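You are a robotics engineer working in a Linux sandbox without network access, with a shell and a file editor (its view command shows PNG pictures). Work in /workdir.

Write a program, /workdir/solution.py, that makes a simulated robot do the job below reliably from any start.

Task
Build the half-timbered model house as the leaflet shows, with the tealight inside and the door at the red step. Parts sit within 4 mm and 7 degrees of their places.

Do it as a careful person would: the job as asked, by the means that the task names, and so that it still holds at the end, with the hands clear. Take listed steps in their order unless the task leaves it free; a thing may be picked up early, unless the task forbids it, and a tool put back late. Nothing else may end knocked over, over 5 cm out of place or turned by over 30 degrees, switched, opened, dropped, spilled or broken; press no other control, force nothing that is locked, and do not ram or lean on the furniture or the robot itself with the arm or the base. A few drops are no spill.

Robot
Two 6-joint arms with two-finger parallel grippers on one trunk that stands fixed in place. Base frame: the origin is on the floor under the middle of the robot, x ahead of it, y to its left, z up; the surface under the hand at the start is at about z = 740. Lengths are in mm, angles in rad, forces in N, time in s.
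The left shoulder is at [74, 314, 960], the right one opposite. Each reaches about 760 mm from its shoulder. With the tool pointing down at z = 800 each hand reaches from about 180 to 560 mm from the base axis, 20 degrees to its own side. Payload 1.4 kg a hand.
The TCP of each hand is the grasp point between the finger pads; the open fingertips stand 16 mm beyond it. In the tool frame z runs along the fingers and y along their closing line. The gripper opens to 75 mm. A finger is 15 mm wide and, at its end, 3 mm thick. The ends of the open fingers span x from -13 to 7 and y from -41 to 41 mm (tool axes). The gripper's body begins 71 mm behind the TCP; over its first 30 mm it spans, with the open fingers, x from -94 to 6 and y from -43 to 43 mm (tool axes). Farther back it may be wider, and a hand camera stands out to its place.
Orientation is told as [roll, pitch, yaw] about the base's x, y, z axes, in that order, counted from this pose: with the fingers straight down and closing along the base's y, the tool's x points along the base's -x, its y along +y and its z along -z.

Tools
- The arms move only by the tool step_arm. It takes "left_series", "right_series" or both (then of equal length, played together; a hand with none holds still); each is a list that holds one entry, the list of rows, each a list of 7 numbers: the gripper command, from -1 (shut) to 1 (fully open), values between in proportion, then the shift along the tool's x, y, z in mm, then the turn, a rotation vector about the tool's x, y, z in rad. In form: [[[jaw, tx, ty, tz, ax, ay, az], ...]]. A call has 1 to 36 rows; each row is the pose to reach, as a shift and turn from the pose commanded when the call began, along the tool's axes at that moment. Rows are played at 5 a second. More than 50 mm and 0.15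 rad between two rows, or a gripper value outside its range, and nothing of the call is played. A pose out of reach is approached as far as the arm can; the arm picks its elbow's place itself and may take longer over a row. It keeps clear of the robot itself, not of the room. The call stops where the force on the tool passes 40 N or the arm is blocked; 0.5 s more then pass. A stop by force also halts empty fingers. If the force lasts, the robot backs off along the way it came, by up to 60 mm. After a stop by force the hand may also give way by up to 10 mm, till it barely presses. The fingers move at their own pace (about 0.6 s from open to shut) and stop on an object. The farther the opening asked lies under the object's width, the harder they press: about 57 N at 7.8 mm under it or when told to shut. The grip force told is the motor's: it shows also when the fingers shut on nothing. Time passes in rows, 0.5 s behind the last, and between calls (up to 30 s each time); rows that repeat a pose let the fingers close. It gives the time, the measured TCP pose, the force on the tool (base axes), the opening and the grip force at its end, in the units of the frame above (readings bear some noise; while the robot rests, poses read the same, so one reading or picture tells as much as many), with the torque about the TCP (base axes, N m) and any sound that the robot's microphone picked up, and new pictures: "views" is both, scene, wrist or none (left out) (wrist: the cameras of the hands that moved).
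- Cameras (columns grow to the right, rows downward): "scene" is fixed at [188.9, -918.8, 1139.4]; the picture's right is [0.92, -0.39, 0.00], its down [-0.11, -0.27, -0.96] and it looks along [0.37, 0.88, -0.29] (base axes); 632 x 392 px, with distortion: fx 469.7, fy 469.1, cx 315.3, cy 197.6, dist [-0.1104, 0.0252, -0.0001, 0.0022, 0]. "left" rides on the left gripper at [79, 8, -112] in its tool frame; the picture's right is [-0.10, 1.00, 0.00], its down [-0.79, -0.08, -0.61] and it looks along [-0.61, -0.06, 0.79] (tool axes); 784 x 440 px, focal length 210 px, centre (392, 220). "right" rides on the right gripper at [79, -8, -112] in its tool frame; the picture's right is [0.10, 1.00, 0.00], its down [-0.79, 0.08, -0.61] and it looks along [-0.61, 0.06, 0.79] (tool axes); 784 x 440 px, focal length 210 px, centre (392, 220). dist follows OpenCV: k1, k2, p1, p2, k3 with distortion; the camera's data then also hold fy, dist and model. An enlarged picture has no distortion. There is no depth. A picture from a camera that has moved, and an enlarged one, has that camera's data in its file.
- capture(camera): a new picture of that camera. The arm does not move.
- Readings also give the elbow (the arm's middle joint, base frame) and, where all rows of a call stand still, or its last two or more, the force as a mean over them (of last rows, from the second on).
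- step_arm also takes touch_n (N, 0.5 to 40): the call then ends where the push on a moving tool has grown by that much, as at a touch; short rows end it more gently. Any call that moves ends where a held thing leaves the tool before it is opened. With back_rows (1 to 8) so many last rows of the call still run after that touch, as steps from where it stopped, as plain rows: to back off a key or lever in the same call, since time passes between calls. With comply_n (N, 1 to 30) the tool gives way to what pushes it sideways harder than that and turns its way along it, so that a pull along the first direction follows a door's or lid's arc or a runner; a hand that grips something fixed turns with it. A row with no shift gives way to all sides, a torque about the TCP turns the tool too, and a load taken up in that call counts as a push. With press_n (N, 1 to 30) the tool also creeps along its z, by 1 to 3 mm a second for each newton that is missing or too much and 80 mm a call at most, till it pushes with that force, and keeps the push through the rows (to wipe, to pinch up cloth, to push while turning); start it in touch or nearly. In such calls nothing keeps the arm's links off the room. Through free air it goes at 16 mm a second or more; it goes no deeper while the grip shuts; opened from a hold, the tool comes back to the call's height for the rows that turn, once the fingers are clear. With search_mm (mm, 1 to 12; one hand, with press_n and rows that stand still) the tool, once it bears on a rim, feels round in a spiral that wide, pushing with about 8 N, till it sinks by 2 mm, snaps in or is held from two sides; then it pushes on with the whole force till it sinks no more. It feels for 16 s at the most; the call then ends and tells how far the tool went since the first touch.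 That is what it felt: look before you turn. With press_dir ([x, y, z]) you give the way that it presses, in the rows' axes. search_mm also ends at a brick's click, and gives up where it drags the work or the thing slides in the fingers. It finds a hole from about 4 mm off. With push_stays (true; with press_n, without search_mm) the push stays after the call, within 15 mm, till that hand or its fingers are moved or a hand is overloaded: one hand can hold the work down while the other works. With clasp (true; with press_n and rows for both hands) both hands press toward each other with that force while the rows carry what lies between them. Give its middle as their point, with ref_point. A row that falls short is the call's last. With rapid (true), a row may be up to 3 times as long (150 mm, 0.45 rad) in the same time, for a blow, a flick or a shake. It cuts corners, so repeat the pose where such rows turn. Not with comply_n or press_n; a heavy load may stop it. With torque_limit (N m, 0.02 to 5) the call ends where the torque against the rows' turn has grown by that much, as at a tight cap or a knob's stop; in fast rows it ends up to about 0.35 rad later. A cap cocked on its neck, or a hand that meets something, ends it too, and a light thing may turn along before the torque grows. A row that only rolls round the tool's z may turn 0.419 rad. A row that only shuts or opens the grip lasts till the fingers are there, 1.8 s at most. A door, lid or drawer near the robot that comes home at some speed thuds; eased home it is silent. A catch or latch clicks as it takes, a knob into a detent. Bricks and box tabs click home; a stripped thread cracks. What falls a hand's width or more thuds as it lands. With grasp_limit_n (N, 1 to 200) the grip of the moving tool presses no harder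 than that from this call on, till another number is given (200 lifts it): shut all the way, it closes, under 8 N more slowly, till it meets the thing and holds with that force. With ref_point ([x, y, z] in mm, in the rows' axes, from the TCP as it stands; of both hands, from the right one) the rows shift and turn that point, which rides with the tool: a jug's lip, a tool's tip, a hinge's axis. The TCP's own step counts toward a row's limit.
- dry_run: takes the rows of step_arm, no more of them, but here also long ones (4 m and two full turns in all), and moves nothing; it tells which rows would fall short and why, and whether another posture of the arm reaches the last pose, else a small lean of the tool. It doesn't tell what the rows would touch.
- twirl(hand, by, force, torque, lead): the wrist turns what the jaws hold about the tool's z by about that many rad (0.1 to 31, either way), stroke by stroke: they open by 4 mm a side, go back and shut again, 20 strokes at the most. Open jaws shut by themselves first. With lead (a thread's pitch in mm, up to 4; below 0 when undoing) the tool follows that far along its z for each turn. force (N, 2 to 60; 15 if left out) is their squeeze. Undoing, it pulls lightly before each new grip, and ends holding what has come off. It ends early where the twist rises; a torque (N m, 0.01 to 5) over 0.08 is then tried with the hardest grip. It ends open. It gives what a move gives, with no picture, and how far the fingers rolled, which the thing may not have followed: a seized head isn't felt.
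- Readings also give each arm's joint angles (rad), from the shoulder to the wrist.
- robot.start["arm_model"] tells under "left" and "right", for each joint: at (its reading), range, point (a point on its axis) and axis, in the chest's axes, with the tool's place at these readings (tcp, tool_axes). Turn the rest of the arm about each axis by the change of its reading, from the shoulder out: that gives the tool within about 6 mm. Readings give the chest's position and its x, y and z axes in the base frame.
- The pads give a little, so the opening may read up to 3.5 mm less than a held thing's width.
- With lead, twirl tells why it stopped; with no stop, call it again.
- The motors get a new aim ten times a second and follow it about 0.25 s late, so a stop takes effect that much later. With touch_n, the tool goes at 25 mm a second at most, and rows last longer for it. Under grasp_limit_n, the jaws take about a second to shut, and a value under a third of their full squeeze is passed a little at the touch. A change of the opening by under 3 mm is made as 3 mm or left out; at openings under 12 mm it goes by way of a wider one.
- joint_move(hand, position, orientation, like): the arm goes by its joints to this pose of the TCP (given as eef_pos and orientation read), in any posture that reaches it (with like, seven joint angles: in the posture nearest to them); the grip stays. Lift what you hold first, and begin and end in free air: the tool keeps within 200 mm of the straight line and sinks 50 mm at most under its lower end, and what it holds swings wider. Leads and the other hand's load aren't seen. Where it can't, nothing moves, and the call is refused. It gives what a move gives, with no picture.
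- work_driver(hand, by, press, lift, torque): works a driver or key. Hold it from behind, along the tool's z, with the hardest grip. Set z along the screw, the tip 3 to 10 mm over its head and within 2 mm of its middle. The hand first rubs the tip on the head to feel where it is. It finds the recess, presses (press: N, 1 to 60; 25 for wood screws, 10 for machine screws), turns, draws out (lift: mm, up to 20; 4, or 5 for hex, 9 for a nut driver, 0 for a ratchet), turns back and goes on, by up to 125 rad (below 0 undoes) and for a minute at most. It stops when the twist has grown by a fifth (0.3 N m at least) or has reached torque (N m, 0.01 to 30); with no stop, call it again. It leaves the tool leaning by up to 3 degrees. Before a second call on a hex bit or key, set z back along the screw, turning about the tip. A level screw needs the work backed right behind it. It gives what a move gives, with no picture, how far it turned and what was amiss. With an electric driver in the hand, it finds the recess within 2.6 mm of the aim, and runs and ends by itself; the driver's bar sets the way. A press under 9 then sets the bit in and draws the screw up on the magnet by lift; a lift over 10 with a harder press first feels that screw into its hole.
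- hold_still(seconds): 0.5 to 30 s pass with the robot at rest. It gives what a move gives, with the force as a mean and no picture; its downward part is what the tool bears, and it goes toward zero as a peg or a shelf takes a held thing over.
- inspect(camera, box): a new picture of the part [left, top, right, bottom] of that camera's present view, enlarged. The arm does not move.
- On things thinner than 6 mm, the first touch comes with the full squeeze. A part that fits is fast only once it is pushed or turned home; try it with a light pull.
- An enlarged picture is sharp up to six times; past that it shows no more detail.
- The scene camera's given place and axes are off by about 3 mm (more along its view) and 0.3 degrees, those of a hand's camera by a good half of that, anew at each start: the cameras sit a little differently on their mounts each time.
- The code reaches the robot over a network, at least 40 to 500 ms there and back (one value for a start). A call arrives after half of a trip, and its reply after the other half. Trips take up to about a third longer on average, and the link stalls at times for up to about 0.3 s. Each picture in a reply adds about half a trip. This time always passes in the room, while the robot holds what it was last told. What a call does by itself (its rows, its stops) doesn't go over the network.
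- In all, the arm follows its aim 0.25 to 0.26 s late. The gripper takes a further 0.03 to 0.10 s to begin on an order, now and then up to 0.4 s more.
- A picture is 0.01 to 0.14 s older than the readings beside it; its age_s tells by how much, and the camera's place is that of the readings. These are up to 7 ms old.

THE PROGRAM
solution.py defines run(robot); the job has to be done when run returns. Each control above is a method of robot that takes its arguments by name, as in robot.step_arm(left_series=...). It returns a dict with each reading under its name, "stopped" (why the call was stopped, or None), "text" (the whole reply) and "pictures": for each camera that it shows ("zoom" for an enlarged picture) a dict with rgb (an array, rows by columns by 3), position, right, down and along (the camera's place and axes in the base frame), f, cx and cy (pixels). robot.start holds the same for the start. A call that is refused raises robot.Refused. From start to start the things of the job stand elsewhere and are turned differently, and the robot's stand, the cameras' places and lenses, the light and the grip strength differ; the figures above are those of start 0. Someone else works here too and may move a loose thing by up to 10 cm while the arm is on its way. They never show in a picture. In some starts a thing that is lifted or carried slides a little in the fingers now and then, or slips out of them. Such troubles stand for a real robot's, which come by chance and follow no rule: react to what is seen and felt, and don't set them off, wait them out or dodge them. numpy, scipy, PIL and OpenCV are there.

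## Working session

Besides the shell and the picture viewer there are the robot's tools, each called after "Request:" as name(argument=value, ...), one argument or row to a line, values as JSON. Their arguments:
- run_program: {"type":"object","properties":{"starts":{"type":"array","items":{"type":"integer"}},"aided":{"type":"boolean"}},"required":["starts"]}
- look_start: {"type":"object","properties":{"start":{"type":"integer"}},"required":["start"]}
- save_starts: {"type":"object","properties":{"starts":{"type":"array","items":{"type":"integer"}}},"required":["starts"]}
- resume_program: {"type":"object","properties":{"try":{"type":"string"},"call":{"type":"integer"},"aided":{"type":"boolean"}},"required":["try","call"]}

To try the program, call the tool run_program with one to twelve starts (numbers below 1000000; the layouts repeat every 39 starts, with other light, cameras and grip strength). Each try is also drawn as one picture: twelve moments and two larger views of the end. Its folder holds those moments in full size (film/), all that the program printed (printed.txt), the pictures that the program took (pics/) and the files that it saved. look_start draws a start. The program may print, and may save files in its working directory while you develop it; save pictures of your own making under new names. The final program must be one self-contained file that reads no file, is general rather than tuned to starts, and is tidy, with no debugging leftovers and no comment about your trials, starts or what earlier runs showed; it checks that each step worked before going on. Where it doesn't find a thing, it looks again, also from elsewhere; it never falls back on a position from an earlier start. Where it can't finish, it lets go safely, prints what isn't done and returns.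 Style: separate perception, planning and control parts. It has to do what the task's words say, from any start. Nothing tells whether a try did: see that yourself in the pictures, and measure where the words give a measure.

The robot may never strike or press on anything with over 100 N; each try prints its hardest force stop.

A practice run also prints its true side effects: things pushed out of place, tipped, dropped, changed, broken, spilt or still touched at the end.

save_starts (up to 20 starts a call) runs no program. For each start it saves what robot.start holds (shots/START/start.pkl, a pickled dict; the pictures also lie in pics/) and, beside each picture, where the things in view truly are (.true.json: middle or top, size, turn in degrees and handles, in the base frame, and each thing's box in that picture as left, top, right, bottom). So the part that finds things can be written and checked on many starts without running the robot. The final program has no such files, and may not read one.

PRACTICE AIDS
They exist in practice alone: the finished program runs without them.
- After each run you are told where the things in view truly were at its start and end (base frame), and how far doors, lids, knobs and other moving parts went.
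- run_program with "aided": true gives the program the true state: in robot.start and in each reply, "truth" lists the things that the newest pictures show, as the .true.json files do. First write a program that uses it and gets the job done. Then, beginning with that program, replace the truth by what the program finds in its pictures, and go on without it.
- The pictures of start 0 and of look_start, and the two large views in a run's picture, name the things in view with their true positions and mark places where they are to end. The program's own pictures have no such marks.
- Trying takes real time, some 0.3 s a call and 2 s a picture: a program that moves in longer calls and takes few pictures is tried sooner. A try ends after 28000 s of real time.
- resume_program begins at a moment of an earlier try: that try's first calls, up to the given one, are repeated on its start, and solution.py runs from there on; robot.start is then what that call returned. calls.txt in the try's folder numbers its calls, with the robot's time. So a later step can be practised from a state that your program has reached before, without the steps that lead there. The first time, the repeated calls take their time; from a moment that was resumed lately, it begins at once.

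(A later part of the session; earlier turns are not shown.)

```bash
cd /workdir; cat src/00_head.py src/10_geometry.py src/20_parts.py src/25_arm.py
```

```text
"""Builds the half-timbered model house with two camera-guided arms."""

import os

os.environ.setdefault("OPENBLAS_NUM_THREADS", "1")

import contextlib
import functools
import itertools

import cv2
import numpy as np
from scipy.optimize import linear_sum_assignment
from scipy.sparse.csgraph import dijkstra
from scipy.spatial.transform import Rotation

# ======================================================================
# Geometry: poses are 4 x 4 matrices, lengths mm, angles rad
# ======================================================================

DEG = np.pi / 180
UP = np.array([0.0, 0.0, 1.0])


def rot_about(axis, angle):
    i, j = (axis + 1) % 3, (axis + 2) % 3
    out = np.zeros(np.shape(angle) + (3, 3))
    out[..., axis, axis] = 1
    out[..., i, i] = out[..., j, j] = np.cos(angle)
    out[..., j, i] = np.sin(angle)
    out[..., i, j] = -out[..., j, i]
    return out


rot_x, rot_y, rot_z = (functools.partial(rot_about, axis) for axis in range(3))


def rot_exp(vector):
    return cv2.Rodrigues(np.array(vector, float))[0]


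def rot_log(matrix):
    return Rotation.from_matrix(matrix).as_rotvec()


def pose(position=(0, 0, 0), rotation=np.eye(3)):
    """One pose, or a stack of them; most functions here take either."""
    out = np.zeros(np.broadcast_shapes(np.shape(position)[:-1], rotation.shape[:-2]) + (4, 4))
    out[..., :3, :3], out[..., :3, 3], out[..., 3, 3] = rotation, position, 1
    return out


def flat_pose(x, y, z, yaw):
    return pose((x, y, z), rot_z(yaw))


def inverse(t):
    back = np.swapaxes(t[..., :3, :3], -1, -2)
    return pose(-(back @ t[..., :3, 3:])[..., 0], back)


def apply(t, points):
    moved = np.asarray(points, float) @ np.swapaxes(t[..., :3, :3], -1, -2)
    return moved + (t[..., None, :3, 3] if np.ndim(points) > 1 else t[..., :3, 3])


def shifted(t, offset):
    return pose(t[..., :3, 3] + offset, t[..., :3, :3])


def turned_about(t, point, rotation):
    return pose(point, rotation) @ shifted(t, -np.asarray(point))


def twist_pose(twist):
    """The pose of a small motion given as shift and rotation vector."""
    return pose(twist[:3], rot_exp(twist[3:]))


def pose_twist(t):
    return np.r_[t[:3, 3], rot_log(t[:3, :3])]


def blend(a, b, share):
    turn = rot_exp(share * rot_log(a[:3, :3].T @ b[:3, :3]))
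    return pose(a[:3, 3] + share * (b[:3, 3] - a[:3, 3]), a[:3, :3] @ turn)


def gap(a, b):
    """Distance and angle between two poses."""
    cos = (np.trace(a[:3, :3].T @ b[:3, :3]) - 1) / 2
    return np.linalg.norm(a[:3, 3] - b[:3, 3]), np.arccos(np.clip(cos, -1, 1))


def skew(v):
    return np.array([[0, -v[2], v[1]], [v[2], 0, -v[0]], [-v[1], v[0], 0]])


def adjoint(t):
    """Takes a twist in the frame t to the frame that t is given in."""
    out = np.zeros((6, 6))
    out[:3, :3] = out[3:, 3:] = t[:3, :3]
    out[:3, 3:] = skew(t[:3, 3]) @ t[:3, :3]
    return out


def yaw_of(t):
    return np.arctan2(t[1, 0] - t[0, 1], t[0, 0] + t[1, 1])


def wrap(angle, period=2 * np.pi):
    return (angle + period / 2) % period - period / 2


def unit(v):
    return v / np.maximum(np.linalg.norm(v, axis=-1, keepdims=True), 1e-12)


def spread(*deviations):
    """A diagonal covariance."""
    return np.diag(np.square(np.hstack(deviations).astype(float)))


class Solid:
    """A convex body spanned between two outlines with equally many corners."""

    def __init__(self, lower, upper, colour):
        n = len(lower)
        self.corners = np.vstack([lower, upper]).astype(float)
        self.colour = colour
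        faces = [list(range(n)), list(range(n, 2 * n))]
        faces += [[i, (i + 1) % n, n + (i + 1) % n, n + i] for i in range(n)]
        middle = self.corners.mean(0)
        planes, self.faces = [], faces
        for face in faces:
            ring = self.corners[face] - self.corners[face].mean(0)
            normal = unit(np.cross(ring, np.roll(ring, -1, 0)).sum(0))
            normal *= np.sign(normal @ (self.corners[face].mean(0) - middle))
            planes.append(np.r_[normal, (self.corners[face] @ normal).max()])
        self.planes = np.array(planes)
        self.edges = []  # two corners and the two faces that meet there
        for i in range(n):
            j = (i + 1) % n
            self.edges += [(i, j, 0, 2 + i), (n + i, n + j, 1, 2 + i), (j, n + j, 2 + i, 2 + j)]


def prism(outline, low, high, colour, axis=2):
    """An outline in the other two axes, drawn out along one axis."""
    outline = np.array(outline, float)
    return Solid(np.insert(outline, axis, low, 1), np.insert(outline, axis, high, 1), colour)


def rectangle(x0, x1, y0, y1):
    return [(x0, y0), (x1, y0), (x1, y1), (x0, y1)]


def circle(radius, x=0.0, y=0.0, sides=16):
    angles = np.arange(sides) * 2 * np.pi / sides
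    radius = radius * (1 + (np.pi / sides) ** 2 / 3)
    return np.c_[x + radius * np.cos(angles), y + radius * np.sin(angles)]


def block(x0, x1, y0, y1, z0, z1, colour):
    return prism(rectangle(x0, x1, y0, y1), z0, z1, colour)


def taper(lower, upper, z0, z1, colour):
    return Solid(np.insert(np.array(lower, float), 2, z0, 1),
                 np.insert(np.array(upper, float), 2, z1, 1), colour)


class Shape:
    """A union of solids, with points along the edges that a camera can see on it."""

    def __init__(self, solids, round_about_z=False):
        self.solids, self.round_about_z = solids, round_about_z
        self.planes = np.vstack([s.planes for s in solids])
        counts = [len(s.planes) for s in solids]
        self.first = np.r_[0, np.cumsum(counts)[:-1]]
        self.colours = np.array([s.colour for s in solids])
        self.corners = np.vstack([s.corners for s in solids])
        self.low, self.high = self.corners.min(0), self.corners.max(0)
        self.middle = (self.low + self.high) / 2
        self.radius = np.linalg.norm(self.corners - self.middle, axis=1).max()

    def depths(self, points):
        """How far each point lies outside each solid (a lower bound; below 0 inside)."""
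        heights = points @ self.planes[:, :3].T - self.planes[:, 3]
        return np.maximum.reduceat(heights, self.first, axis=1)

    def cast(self, origin, rays):
        """Where rays first meet the shape, in ray lengths, and the colour there."""
        slope = (rays @ self.planes[:, :3].T).astype(np.float32)
        slope[np.abs(slope) < 1e-9] = 1e-9
        reach = (self.planes[:, 3] - self.planes[:, :3] @ origin).astype(np.float32) / slope
        enter = np.maximum.reduceat(np.where(slope < 0, reach, -np.inf), self.first, axis=1)
        leave = np.minimum.reduceat(np.where(slope > 0, reach, np.inf), self.first, axis=1)
        enter[(enter > leave) | (enter < 0)] = np.inf
        nearest = enter.argmin(1)
        return enter[np.arange(len(rays)), nearest], self.colours[nearest]

    def outline(self):
        """Edge points: place, direction, the normals beside them and the length that each stands for."""
        rows = []
        for solid in self.solids:
            for a, b, left, right in solid.edges:
                span = solid.corners[b] - solid.corners[a]
                length = np.linalg.norm(span)
                if length < 0.5:
                    continue
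                count = max(1, int(length / 0.8))
                points = solid.corners[a] + np.outer((np.arange(count) + 0.5) / count, span)
                same = np.r_[span / length, solid.planes[left, :3], solid.planes[right, :3], length / count]
                rows.append(np.c_[points, np.tile(same, (count, 1))])
        rows = np.vstack(rows)
        across = np.cross(rows[:, 3:6], rows[:, 6:9])
        buried = np.ones(len(rows), bool)
        for angle in (np.arange(8) + 0.5) * np.pi / 4:
            probe = rows[:, :3] + 0.2 * (np.cos(angle) * rows[:, 6:9] + np.sin(angle) * across)
            buried &= self.depths(probe).min(1) < 0
        rows = rows[~buried]
        _, single = np.unique(np.round(rows[:, :3] / 0.25 + 0.137), axis=0, return_index=True)
        return rows[np.sort(single)]

    def probes(self):
        """Points along the edges, close enough together to find where two shapes meet."""
        points = [np.linspace(s.corners[a], s.corners[b], int(np.linalg.norm(s.corners[a] - s.corners[b]) / 7) + 2)
                  for s in self.solids for a, b, _, _ in s.edges]
        points = np.unique(np.round(np.vstack(points), 1), axis=0)
        return points[self.depths(points).min(1) > -0.5]

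    def skin(self):
        """Points strewn over the surface: place, normal, colour and the area that each stands for."""
        rng, rows = np.random.default_rng(0), []
        for solid in self.solids:
            for face, plane in zip(solid.faces, solid.planes):
                first, *rest = solid.corners[face]
                for b, c in zip(rest, rest[1:]):
                    area = np.linalg.norm(np.cross(b - first, c - first)) / 2
                    count = int(area / 25) + 1
                    points = rng.dirichlet([1, 1, 1], count) @ np.array([first, b, c])
                    rows.append(np.c_[points, np.tile(np.r_[plane[:3], solid.colour, area / count], (count, 1))])
        rows = np.vstack(rows)
        return rows[self.depths(rows[:, :3] + 0.005 * rows[:, 3:6]).min(1) > 0]

    def cover(self):
        """A few points that stand for the whole surface."""
        points = np.vstack([self.corners, self.probes, self.skin[:, :3]])
        return points[np.unique(np.floor(points / 16), axis=0, return_index=True)[1]]


class Group:
    """Shapes that are taken as one rigid body, each with its pose in the group's frame."""

    def __init__(self, members):
        self.members = members
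        self.round_about_z = all(shape.round_about_z for shape, _ in members)
        self.corners = np.vstack([apply(place, shape.corners) for shape, place in members])

    def posed(self, place):
        return [(shape, place @ inner) for shape, inner in self.members]

    def gather(self, name, vectors):
        """The members' rows of this name in the group's frame; the last column tells the member."""
        blocks = []
        for number, (shape, place) in enumerate(self.members):
            rows = getattr(shape, name).copy()
            for k in range(0, 3 * vectors + 3, 3):
                rows[:, k:k + 3] = rows[:, k:k + 3] @ place[:3, :3].T
            rows[:, :3] += place[:3, 3]
            blocks.append(np.c_[rows, np.full(len(rows), number)])
        return np.vstack(blocks)

    def outline(self):
        return self.gather("outline", 3)

    def skin(self):
        return self.gather("skin", 1)
# ======================================================================
# The kit: what each part looks like, where it can be held, where it goes
# ======================================================================

COLOURS = {
    "unknown": (0, 0, 0), "hand": (30, 30, 30), "table": (70, 86, 64), "wood": (150, 115, 76),
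    "stone": (82, 77, 71), "red": (108, 40, 31), "brass": (110, 78, 20), "dark": (14, 11, 9),
    "timber": (52, 37, 29), "plaster": (135, 130, 118), "brick": (104, 62, 45),
    "green": (40, 80, 55), "blue": (38, 67, 117), "yellow": (157, 137, 71),
}
(UNKNOWN, HAND, TABLE, WOOD, STONE, RED, BRASS, DARK, TIMBER, PLASTER, BRICK, GREEN, BLUE,
 YELLOW) = range(len(COLOURS))

TABLE_Z = 740.0
BOARD_Z = 24.0
FRAME_Z = BOARD_Z + 78.0
GABLE_Z = FRAME_Z + 15.0
RIDGE_Z = GABLE_Z + 66.0
CHIMNEY_Z = RIDGE_Z + 22.0
SOCKETS = [(x, y) for x in (-75, 0, 75) for y in (-45, 45)]
ROOT_HALF = np.sqrt(0.5)


class Kind:
    """A kind of thing.

    A hold is a pad point, the closing direction, the width and a cost. A shove is the point where
    a fingertip goes, the way that it pushes, the height of the wall that it meets, and how high up
    that wall it may touch. The falls are the turns by which the thing can come to lie on a side.
    """

    def __init__(self, name, solids, hull=None, turns=1, holds=(), depth=0.0, stand=0.0, weight=0.2, shoves=(), falls=()):
        self.name, self.weight, self.shoves, self.falls = name, weight, shoves, falls
        self.shape = Shape(solids, round_about_z=turns > 4)
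        self.hull = self.shape if hull is None else Shape(hull)
        self.turns = [flat_pose(0, 0, 0, 2 * np.pi * k / turns) for k in range(turns)]
        self.holds = holds
        self.depth = depth  # how far it is guided, along its own z, on the way into its place
        self.stand = stand  # height of its origin over the table when it stands upright

    def lying(self, turn, floor):
        """Its pose when it lies turned like this on a floor, with its middle over the origin."""
        return pose(np.r_[-(turn @ self.shape.middle)[:2], floor - (self.hull.corners @ turn[2]).min()], turn)


def bar(a, b, width):
    """The outline of a strip between two points."""
    a, b = np.array(a, float), np.array(b, float)
    side = unit(np.array([a[1] - b[1], b[0] - a[0]])) * width / 2
    return [a - side, b - side, b + side, a + side]


def shoves_around(half_x, half_y, along_x, along_y, floor, wall, highest=np.inf, askew=(0.0,)):
    """Shoves against the four walls of a rectangle."""
    return [(point, heading + turn, wall, highest) for turn in askew for s in (-1, 1) for point, heading in
            [((x, s * half_y, floor), -s * np.pi / 2) for x in along_x]
            + [((s * half_x, y, floor), (s + 1) * np.pi / 2) for y in along_y]]


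def side_falls(count):
    return [rot_y(np.pi / 2) @ rot_z(k * np.pi / 2) for k in range(count)]


def shallow_holds(z, aside, width, cost):
    """Holds near each face of a square upright, for the fingertips alone."""
    return [((-s * aside * np.sin(angle), s * aside * np.cos(angle), z), angle, width, cost)
            for angle in (0, np.pi / 2) for s in (-1, 1)]


def plinth_kind():
    hull = [block(-104.5, 104.5, -74.6, 74.6, 0, 12, STONE), block(-88, 88, -58, 58, 12, BOARD_Z, WOOD),
            block(-59.8, -15.2, -72.8, -58, 12, 20.5, RED)]
    outer, inner = circle(22.8, sides=14), circle(20, sides=14)
    ring = [prism([outer[k - 1], outer[k], inner[k], inner[k - 1]], BOARD_Z, 27.3, BRASS) for k in range(14)]
    holes = [block(x - 6.45, x + 6.45, y - 6.45, y + 6.45, BOARD_Z - 0.3, BOARD_Z + 0.02, DARK)
             for x, y in SOCKETS]
    shoves = [(point, *rest) for point, *rest in shoves_around(88, 58, (-73, -40, 0, 40, 73), (-43, 0, 43), 12, 12, askew=(-0.2, 0.2))
              if not (point[1] == -58 and -70 < point[0] < -5)]
    return Kind("plinth", hull + ring + holes, hull + [prism(circle(23.1, sides=8), BOARD_Z, 28, BRASS)],
                weight=12.0, shoves=shoves)


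def tealight_kind():
    body = prism(circle(19, sides=32), 0, 18.2, PLASTER)
    flame = [taper(circle(2.9, sides=10), circle(3.9, sides=10), 18.2, 22.5, BRASS),
             taper(circle(3.9, sides=10), circle(1.1, sides=10), 22.5, 32.5, BRASS)]
    hull = [prism(circle(18.8, sides=12), 0, 18.2, PLASTER), block(-3.5, 3.5, -3.5, 3.5, 18.2, 33, BRASS)]
    holds = [((0, 0, z), angle, 38, cost) for angle in np.arange(12) * np.pi / 12
             for z, cost in ((16.0, 0.0), (19.0, 0.6))]
    shoves = [((-19 * np.cos(angle), -19 * np.sin(angle), 9), angle, 9, 9) for angle in np.arange(24) * np.pi / 12]
    return Kind("tealight", [body] + flame, hull, 12, holds, 3.0, shoves=shoves, falls=side_falls(1))


def post_kind(name, peg, corner):
    if corner:
        body = [(-10, 6, -10, 6), (6, 10, -10, -3.6), (-10, -3.6, 6, 10), (3.6, 10, 3.6, 10)]
    else:
        body = [(-6, 6, -3.6, 3.6), (-10, 10, 3.6, 10), (-10, 10, -10, -3.6)]
    tenon = block(-5.8, 5.8, -5.8, 5.8, -11, 0, TIMBER)
    top = 78 + peg
    solids = [block(*sides, 0, 78, TIMBER) for sides in body] + [
        tenon, prism(circle(3.9, sides=12), 78, top - 2, WOOD),
        taper(circle(3.9, sides=12), circle(2.7, sides=12), top - 2, top, WOOD)]
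    hull = [block(-10, 10, -10, 10, 0, 78, TIMBER), tenon, prism(circle(4, sides=6), 78, top, WOOD)]
    holds = [((0, 0, z), angle, 20, cost) for angle in (0, np.pi / 2) for z, cost in ((60, 0.0), (68, 0.2))]
    holds += shallow_holds(60, 5, 20, 1.5)
    return Kind(name, solids, hull, 1 if corner else 2, holds, 11.0, 11.0, falls=side_falls(4 if corner else 2))


def panel_kind(name, half, ground, prints):
    solids = [block(-half, half, -2.98, 2.98, 0, 77, WOOD), block(0.02 - half, half - 0.02, -3, 3, 0.02, 76.98, ground)]
    solids += [prism(outline, -3.01 - 0.01 * k, 3.01 + 0.01 * k, colour, 1)
               for k, (outline, colour) in enumerate(prints)]
    holds = [((x, 0, z), np.pi / 2, 6, abs(x) / 40 + cost) for x in (0, -8, 8, -15, 15)
             for z, cost in ((62, 0.0), (69, 0.4))]
    holds += [((0, y, 48), 0, 2 * half, 3.0) for y in (-8.5, 8.5) if 2 * half < 65]
    return Kind(name, solids, [block(-half, half, -3, 3, 0, 77, ground)], 2, holds, 78.0, falls=[rot_x(np.pi / 2)])


def braces(half):
    return [(bar((-half * side, 2.5), (half * side, 74.5), 6.8), TIMBER) for side in (-1, 1)]


def frame_kind():
    beams = [block(-85, 85, 35, 55, 0, 14.8, TIMBER), block(-85, 85, -55, -35, 0, 14.8, TIMBER)]
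    beams += [block(x - 10, x + 10, -35, 35, 0, 14.8, TIMBER) for x in (-75, 0, 75)]
    holes = [prism(circle(4.75, x, y, 12), 14.5, 14.82, DARK) for x, y in SOCKETS]
    holds = [((0, y, z), 0, 20, abs(y) / 20 + cost) for y in (0, -12, 12) for z, cost in ((11.5, 0.0), (14.5, 0.6))]
    shoves = shoves_around(85, 55, (-65, 0, 65), (-35, 35), 2, 13) + shoves_around(-65, -35, (-37, 37), (0,), 2, 13)
    return Kind("timber frame", beams + holes, beams, 2, holds, 25.0, weight=1.1, shoves=shoves)


def gable_kind():
    beam = block(-10, 10, -80, 80, 0, 12, TIMBER)
    wall = prism([(-70, 12), (70, 12), (16, 66), (-16, 66)], -4, 4, PLASTER, 0)
    extras, prints = [], [rectangle(-3.6, 3.6, 12, 65.98), rectangle(-40, 40, 34, 39.8)]
    for s in (-1, 1):
        extras.append(prism([(7.7 * s, 66), (16 * s, 66), (7.7 * s, 74.1)], -4, 4, TIMBER, 0))
        extras.append(prism([(70.7 * s, 12), (80 * s, 12), (76.3 * s, 17.6)], -6, 6, TIMBER, 0))
        prints.append([(60.3 * s, 12), (69.9 * s, 12), (15.9 * s, 65.98), (6.3 * s, 65.98)])
    prints = [prism(outline, -4.02, 4.02, TIMBER, 0) for outline in prints]
    holds = [((0, y, z), 0, 8, cost) for y, z, cost in ((0, 50, 0.0), (0, 58, 0.3), (-20, 48, 0.9), (20, 48, 0.9))]
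    shoves = shoves_around(10, 80, (0,), (-74, 74), 2, 16, 9)
    return Kind("gable", [beam, wall] + extras + prints, [beam, wall] + extras, 2, holds, 10.0, weight=0.7, shoves=shoves)


def ridge_kind():
    hull = [block(-100, 100, -6.9, 6.9, 0, 22, TIMBER),
            taper(rectangle(-69, 69, -6.8, 6.8), rectangle(-70.4, 70.4, -6.8, 6.8), -6, 0, TIMBER),
            block(-3.8, 3.8, -3.8, 3.8, 22, 31.7, WOOD)]
    holds = [((0, 0, z), np.pi / 2, 13.8, cost) for z, cost in ((12, 0.0), (17, 0.3))]
    holds += [((x, 0, 15), np.pi / 2, 13.8, 1.6) for x in (-30, 30)]
    holds += [((x, 0, 17), np.pi / 2, 13.8, 2.6) for x in (-50, 50)]
    shoves = shoves_around(0, 6.9, (-60, -30, 30, 60), (), -4, 26, 4) + shoves_around(100, 0, (), (0,), 2, 20)
    return Kind("ridge beam", hull, hull, 2, holds, 8.1, 6.0, 0.5, shoves)


def roof_kind():
    def at(x, up, back=0.0):
        """A point of the dormer, up its front and back from it."""
        return x, -25.6 + ROOT_HALF * (up + back), 6 + ROOT_HALF * (up - back)

    def pane(half, low, high, proud, colour):
        outline = rectangle(-half, half, low, high)
        return Solid([at(*p, -proud) for p in outline], [at(*p, 0.2) for p in outline], colour)

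    front = [(-13.1, 29.5), (13.1, 29.5), (0, 41.6)]
    hull = [block(-100, 100, -42.95, 42.95, 0, 6, RED),
            prism([at(0, 0)[1:], at(0, 29.5)[1:], at(0, 29.5, 29.5)[1:]], -13.1, 13.1, PLASTER, 0),
            Solid([at(*p, 0.05) for p in front], [at(*p, p[1]) for p in front], RED)]
    hull += [block(x - 4, x + 4, -26, 26, -5, 0, WOOD) for x in (-65.5, 65.5)]
    prints = [Solid([at(*p) for p in front], [at(*p, 0.05) for p in front], PLASTER),
              pane(7.8, 7.7, 27.4, 0.02, TIMBER), pane(6.0, 9.5, 25.6, 0.04, YELLOW)]
    holds = [((0, -4.7, z), 0, 26.2, cost) for z, cost in ((16.5, 0.0), (19, 0.4), (21, 1.0))]
    shoves = shoves_around(100, 43, (-85, -45, 45, 85), (-28, 0, 28), -2, 8, askew=(-0.2, 0.2))
    return Kind("roof half", hull + prints, hull, 1, holds, 7.5, 5.0, 0.9, shoves)


def chimney_kind():
    solids = [block(-11.8, 11.8, -11.8, 11.8, 0, 34.5, BRICK), block(-13.7, 13.7, -13.7, 13.7, 34.5, 37.5, STONE)]
    holds = [((0, 0, z), angle, 27.4, cost) for angle in (0, np.pi / 2) for z, cost in ((31, 0.0), (36, 0.3))]
    return Kind("chimney", solids, solids, 4, holds + shallow_holds(37, 9, 27.4, 1.0), 9.7, weight=0.1,
                shoves=shoves_around(12, 12, (-4, 4), (-4, 4), 6, 31, 6), falls=side_falls(1))


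PLINTH, TEALIGHT, FRAME = plinth_kind(), tealight_kind(), frame_kind()
GABLE, RIDGE, ROOF, CHIMNEY = gable_kind(), ridge_kind(), roof_kind(), chimney_kind()
CORNER_POST, WALL_POST = post_kind("corner post", 25, True), post_kind("wall post", 13, False)
PLASTER_PANEL = panel_kind("plaster panel", 30.9, PLASTER,
                           braces(28.5) + [(rectangle(-30.85, 30.85, 35.4, 41.6), TIMBER)])
BRICK_PANEL = panel_kind("brick panel", 38.45, BRICK, braces(36))
DOOR_PANEL = panel_kind("door panel", 30.9, PLASTER,
                        [(rectangle(-21, 21, 0.1, 66.7), TIMBER), (rectangle(-18, 18, 0.1, 63.4), GREEN)])
WINDOW_PANEL = panel_kind("window panel", 30.9, PLASTER,
                          [(rectangle(-24.7, 24.7, 25.5, 64), BLUE), (rectangle(-12.5, 12.5, 28.5, 61.5), YELLOW),
                           (rectangle(-30.85, 30.85, 20.5, 25.5), TIMBER)])
POST_RACK = Kind("post rack", [block(-75, 75, -48, 48, 0, 16.7, WOOD)])
PANEL_RACK = Kind("panel rack", [block(-100, 100, -61, 61, 0, 16.7, WOOD)])
RACK_DEPTH = 13.0
BOARD_TOPS = {POST_RACK: 16.7, PANEL_RACK: 16.7, PLINTH: BOARD_Z}
LOPSIDED = (PLINTH, ROOF, POST_RACK)  # these look nearly the same when turned half round
TABLE_TOP = Shape([block(-3000, 3000, -3000, 3000, TABLE_Z - 30, TABLE_Z, TABLE)])

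RACKED = {
    POST_RACK: [(kind, flat_pose(x, y, 17, yaw * DEG)) for kind, x, y, yaw in (
        (CORNER_POST, -52, 26, 0), (CORNER_POST, 0, 26, -90), (CORNER_POST, 52, 26, 0),
        (CORNER_POST, -52, -26, -90), (WALL_POST, 0, -26, 0), (WALL_POST, 52, -26, -90))],
    PANEL_RACK: [(kind, pose((x, y, 4))) for kind, x, y in (
        (DOOR_PANEL, -54, -46), (WINDOW_PANEL, 54, -46), (PLASTER_PANEL, -54, 0),
        (PLASTER_PANEL, 54, 0), (BRICK_PANEL, -54, 46), (BRICK_PANEL, 54, 46))],
}


def roof_seat(yaw):
    """A roof half lies on the gables' slopes with its eave against their stops."""
    eave = pose((0, -70.3, GABLE_Z + 11.7), rot_x(45 * DEG))
    return flat_pose(0, 0, 0, yaw) @ eave @ pose((0, 42.95, 0))


# The parts that a part rests on, and the points on them that decide where it goes.
CARRIERS = {
    GABLE: (FRAME, [(x, y, 15) for x, y in SOCKETS]),
    RIDGE: (GABLE, [(0, 0, 66)]),
    ROOF: (GABLE, [(0, 0, 45)]),
    CHIMNEY: (RIDGE, [(-4, 0, 28), (4, 0, 28)]),
}
PEG_TOPS = (103.0, 91.0)  # a panel passes these on its way down to the grooves
ENTRY_SHIFTS = {ROOF: (0.0, 2.2)}  # where the way in lies beside the place itself

# The leaflet's steps: the parts of each, with their places on the plinth.
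LEAFLET = [
    [(TEALIGHT, pose((0, 0, BOARD_Z)))],
    [(CORNER_POST, flat_pose(x, y, BOARD_Z, yaw * DEG))
     for x, y, yaw in ((-75, -45, 0), (75, -45, 90), (75, 45, 180), (-75, 45, -90))],
    [(WALL_POST, pose((0, y, BOARD_Z))) for y in (-45, 45)],
    [(PLASTER_PANEL, pose((x, 45, BOARD_Z))) for x in (-37.5, 37.5)],
    [(BRICK_PANEL, flat_pose(x, 0, BOARD_Z, 90 * DEG)) for x in (-75, 75)],
    [(WINDOW_PANEL, pose((37.5, -45, BOARD_Z))), (DOOR_PANEL, pose((-37.5, -45, BOARD_Z)))],
    [(FRAME, pose((0, 0, FRAME_Z)))],
    [(GABLE, pose((x, 0, GABLE_Z))) for x in (-75, 75)],
    [(RIDGE, pose((0, 0, RIDGE_Z)))],
    [(ROOF, roof_seat(yaw)) for yaw in (0, np.pi)],
    [(CHIMNEY, pose((0, 0, CHIMNEY_Z)))],
]
# ======================================================================
# The robot: kinematics and bodies. Side is +1 for the right arm, -1 for the left
# ======================================================================

JOINT_LOW = np.array([-1.7, -0.9, 0.44, -1.52, 0.3, -2.04])
JOINT_HIGH = np.array([1.7, 1.9, 2.7, 1.52, 2.84, 2.04])
UPPER_ARM, FOREARM, ELBOW_SET, WRIST, WRIST_SKEW = 264.0, 245.0, 60.0, 73.5, 0.0058
TCP = np.array([44.0, 0.0, 166.8])
FINGERS_DOWN = np.diag([-1.0, 1.0, -1.0])
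PAD = 8.0  # from the TCP to the middle of the part of the fingers that grips
FULL_OPENING = 75.0


def arm_base(side):
    return np.array([60.0, -300.0 * side, 960.0])


def chain(q, side):
    """A point on each joint's axis, the axes, and the tool's pose."""
    turn = rot_z(side * q[..., 0])
    points, axes = [arm_base(side) + 0 * turn[..., 0]], [side * turn[..., 2]]
    point = points[0] + 20 * turn[..., 0]
    for angle, link in ((q[..., 1], (0, 0, UPPER_ARM)), (q[..., 2], (-ELBOW_SET, 0, FOREARM)),
                        (q[..., 3] + WRIST_SKEW, (0, 0, WRIST))):
        points.append(point)
        axes.append(turn[..., 1])
        turn = turn @ rot_y(angle)
        point = point + turn @ link
    axes.append(side * turn[..., 0])
    turn = turn @ rot_x(side * (q[..., 4] - np.pi / 2))
    axes.append(side * turn[..., 2])
    turn = turn @ rot_z(side * q[..., 5])
    return np.stack(points + [point, point], -2), np.stack(axes, -2), pose(point + turn @ TCP, turn)


def forward(q, side):
    return chain(q, side)[2]


def tool_jacobian(q, side):
    """Speed and spin of the TCP for each joint, in the base's axes."""
    points, axes, tool = chain(q, side)
    return np.vstack([np.cross(axes, tool[:3, 3] - points).T, axes.T])


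def joints_for(tools, side):
    """Joint angles for tool poses; a pose out of reach gets a straight elbow."""
    turn = tools[..., :3, :3]
    centre = tools[..., :3, 3] - turn @ TCP - arm_base(side)
    swing = np.arctan2(centre[..., 1], centre[..., 0])
    cos, sin = np.cos(swing)[..., None], np.sin(swing)[..., None]
    outward = cos * turn[..., 0, :] + sin * turn[..., 1, :]
    across = cos * turn[..., 1, :] - sin * turn[..., 0, :]
    pitch = np.arctan2(outward[..., 2], turn[..., 2, 2]) % (2 * np.pi)
    cos, sin = np.cos(pitch), np.sin(pitch)
    first = cos[..., None] * outward - sin[..., None] * turn[..., 2, :]
    tilt = np.arcsin(np.clip(-across[..., 2], -1, 1))
    roll = np.arctan2(-first[..., 1], first[..., 0])
    out = np.hypot(centre[..., 0], centre[..., 1]) - 20 - WRIST * sin
    up = centre[..., 2] - WRIST * cos
    lower = np.hypot(FOREARM, ELBOW_SET)
    bend_cos = (out ** 2 + up ** 2 - UPPER_ARM ** 2 - lower ** 2) / (2 * UPPER_ARM * lower)
    bend = np.arccos(np.clip(bend_cos, -1, 1))
    shoulder = np.arctan2(out, up) - np.arctan2(lower * np.sin(bend), UPPER_ARM + lower * np.cos(bend))
    elbow = bend + np.arctan2(ELBOW_SET, FOREARM)
    return np.stack([side * swing, shoulder, elbow, pitch - shoulder - elbow - WRIST_SKEW,
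                     side * tilt + np.pi / 2, side * roll], -1)


def joint_room(q):
    """How far the joints stay from the limits that they work well within (below 0: beyond)."""
    return np.minimum(q - JOINT_LOW, JOINT_HIGH - q).min(-1)


def finger_shape(sign, grow=0.0):
    sections = [(16 + grow, -7, 7, 3), (0, -17, 7.5, 6.5), (-27, -41, 9, 13), (-48, -76, 10, 21), (-62, -96, 10, 25)]
    outlines = [rectangle(x0 - grow, x1 + grow, -sign * grow, sign * (thick + grow)) for _, x0, x1, thick in sections]
    return Shape([taper(outlines[k + 1], outlines[k], sections[k + 1][0], sections[k][0], HAND)
                  for k in range(len(sections) - 1)])


FINGERS = {sign: finger_shape(sign) for sign in (-1, 1)}
FINGER_SHADES = {sign: finger_shape(sign, 1.5) for sign in (-1, 1)}
PALM = Shape([block(-96, 10, -48, 48, -92, -62, HAND), prism(circle(30, -44, 0, 8), -167, -92, HAND),
              block(-92, -68, -25, 25, -122, -92, HAND)])
CAMERA_MOUNT = Shape([block(72, 102, -23, 23, -138, -106, HAND), block(-20, 72, -15, 15, -133, -117, HAND)])
LINK_BALL = Shape([prism(circle(45, sides=8), -45, 45, HAND)])
STAND = Shape([block(-100, 166, -435, 435, 795, 850, HAND)])


def hand_bodies(opening, fingers=FINGERS):
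    """The hand's shapes with their poses in the tool's frame; the fingers come first."""
    return [(fingers[s], pose((0, s * opening / 2, 0))) for s in (-1, 1)] + [(PALM, np.eye(4)), (CAMERA_MOUNT, np.eye(4))]


def link_balls(points):
    """Centres of balls that cover the arm between its joints, from the shoulder to the wrist."""
    shares = np.r_[np.arange(0, 2, 0.2), 2, 2.5, 3]
    return np.maximum(1 - np.abs(shares[:, None] - np.arange(4)), 0) @ points[..., 1:5, :]
```

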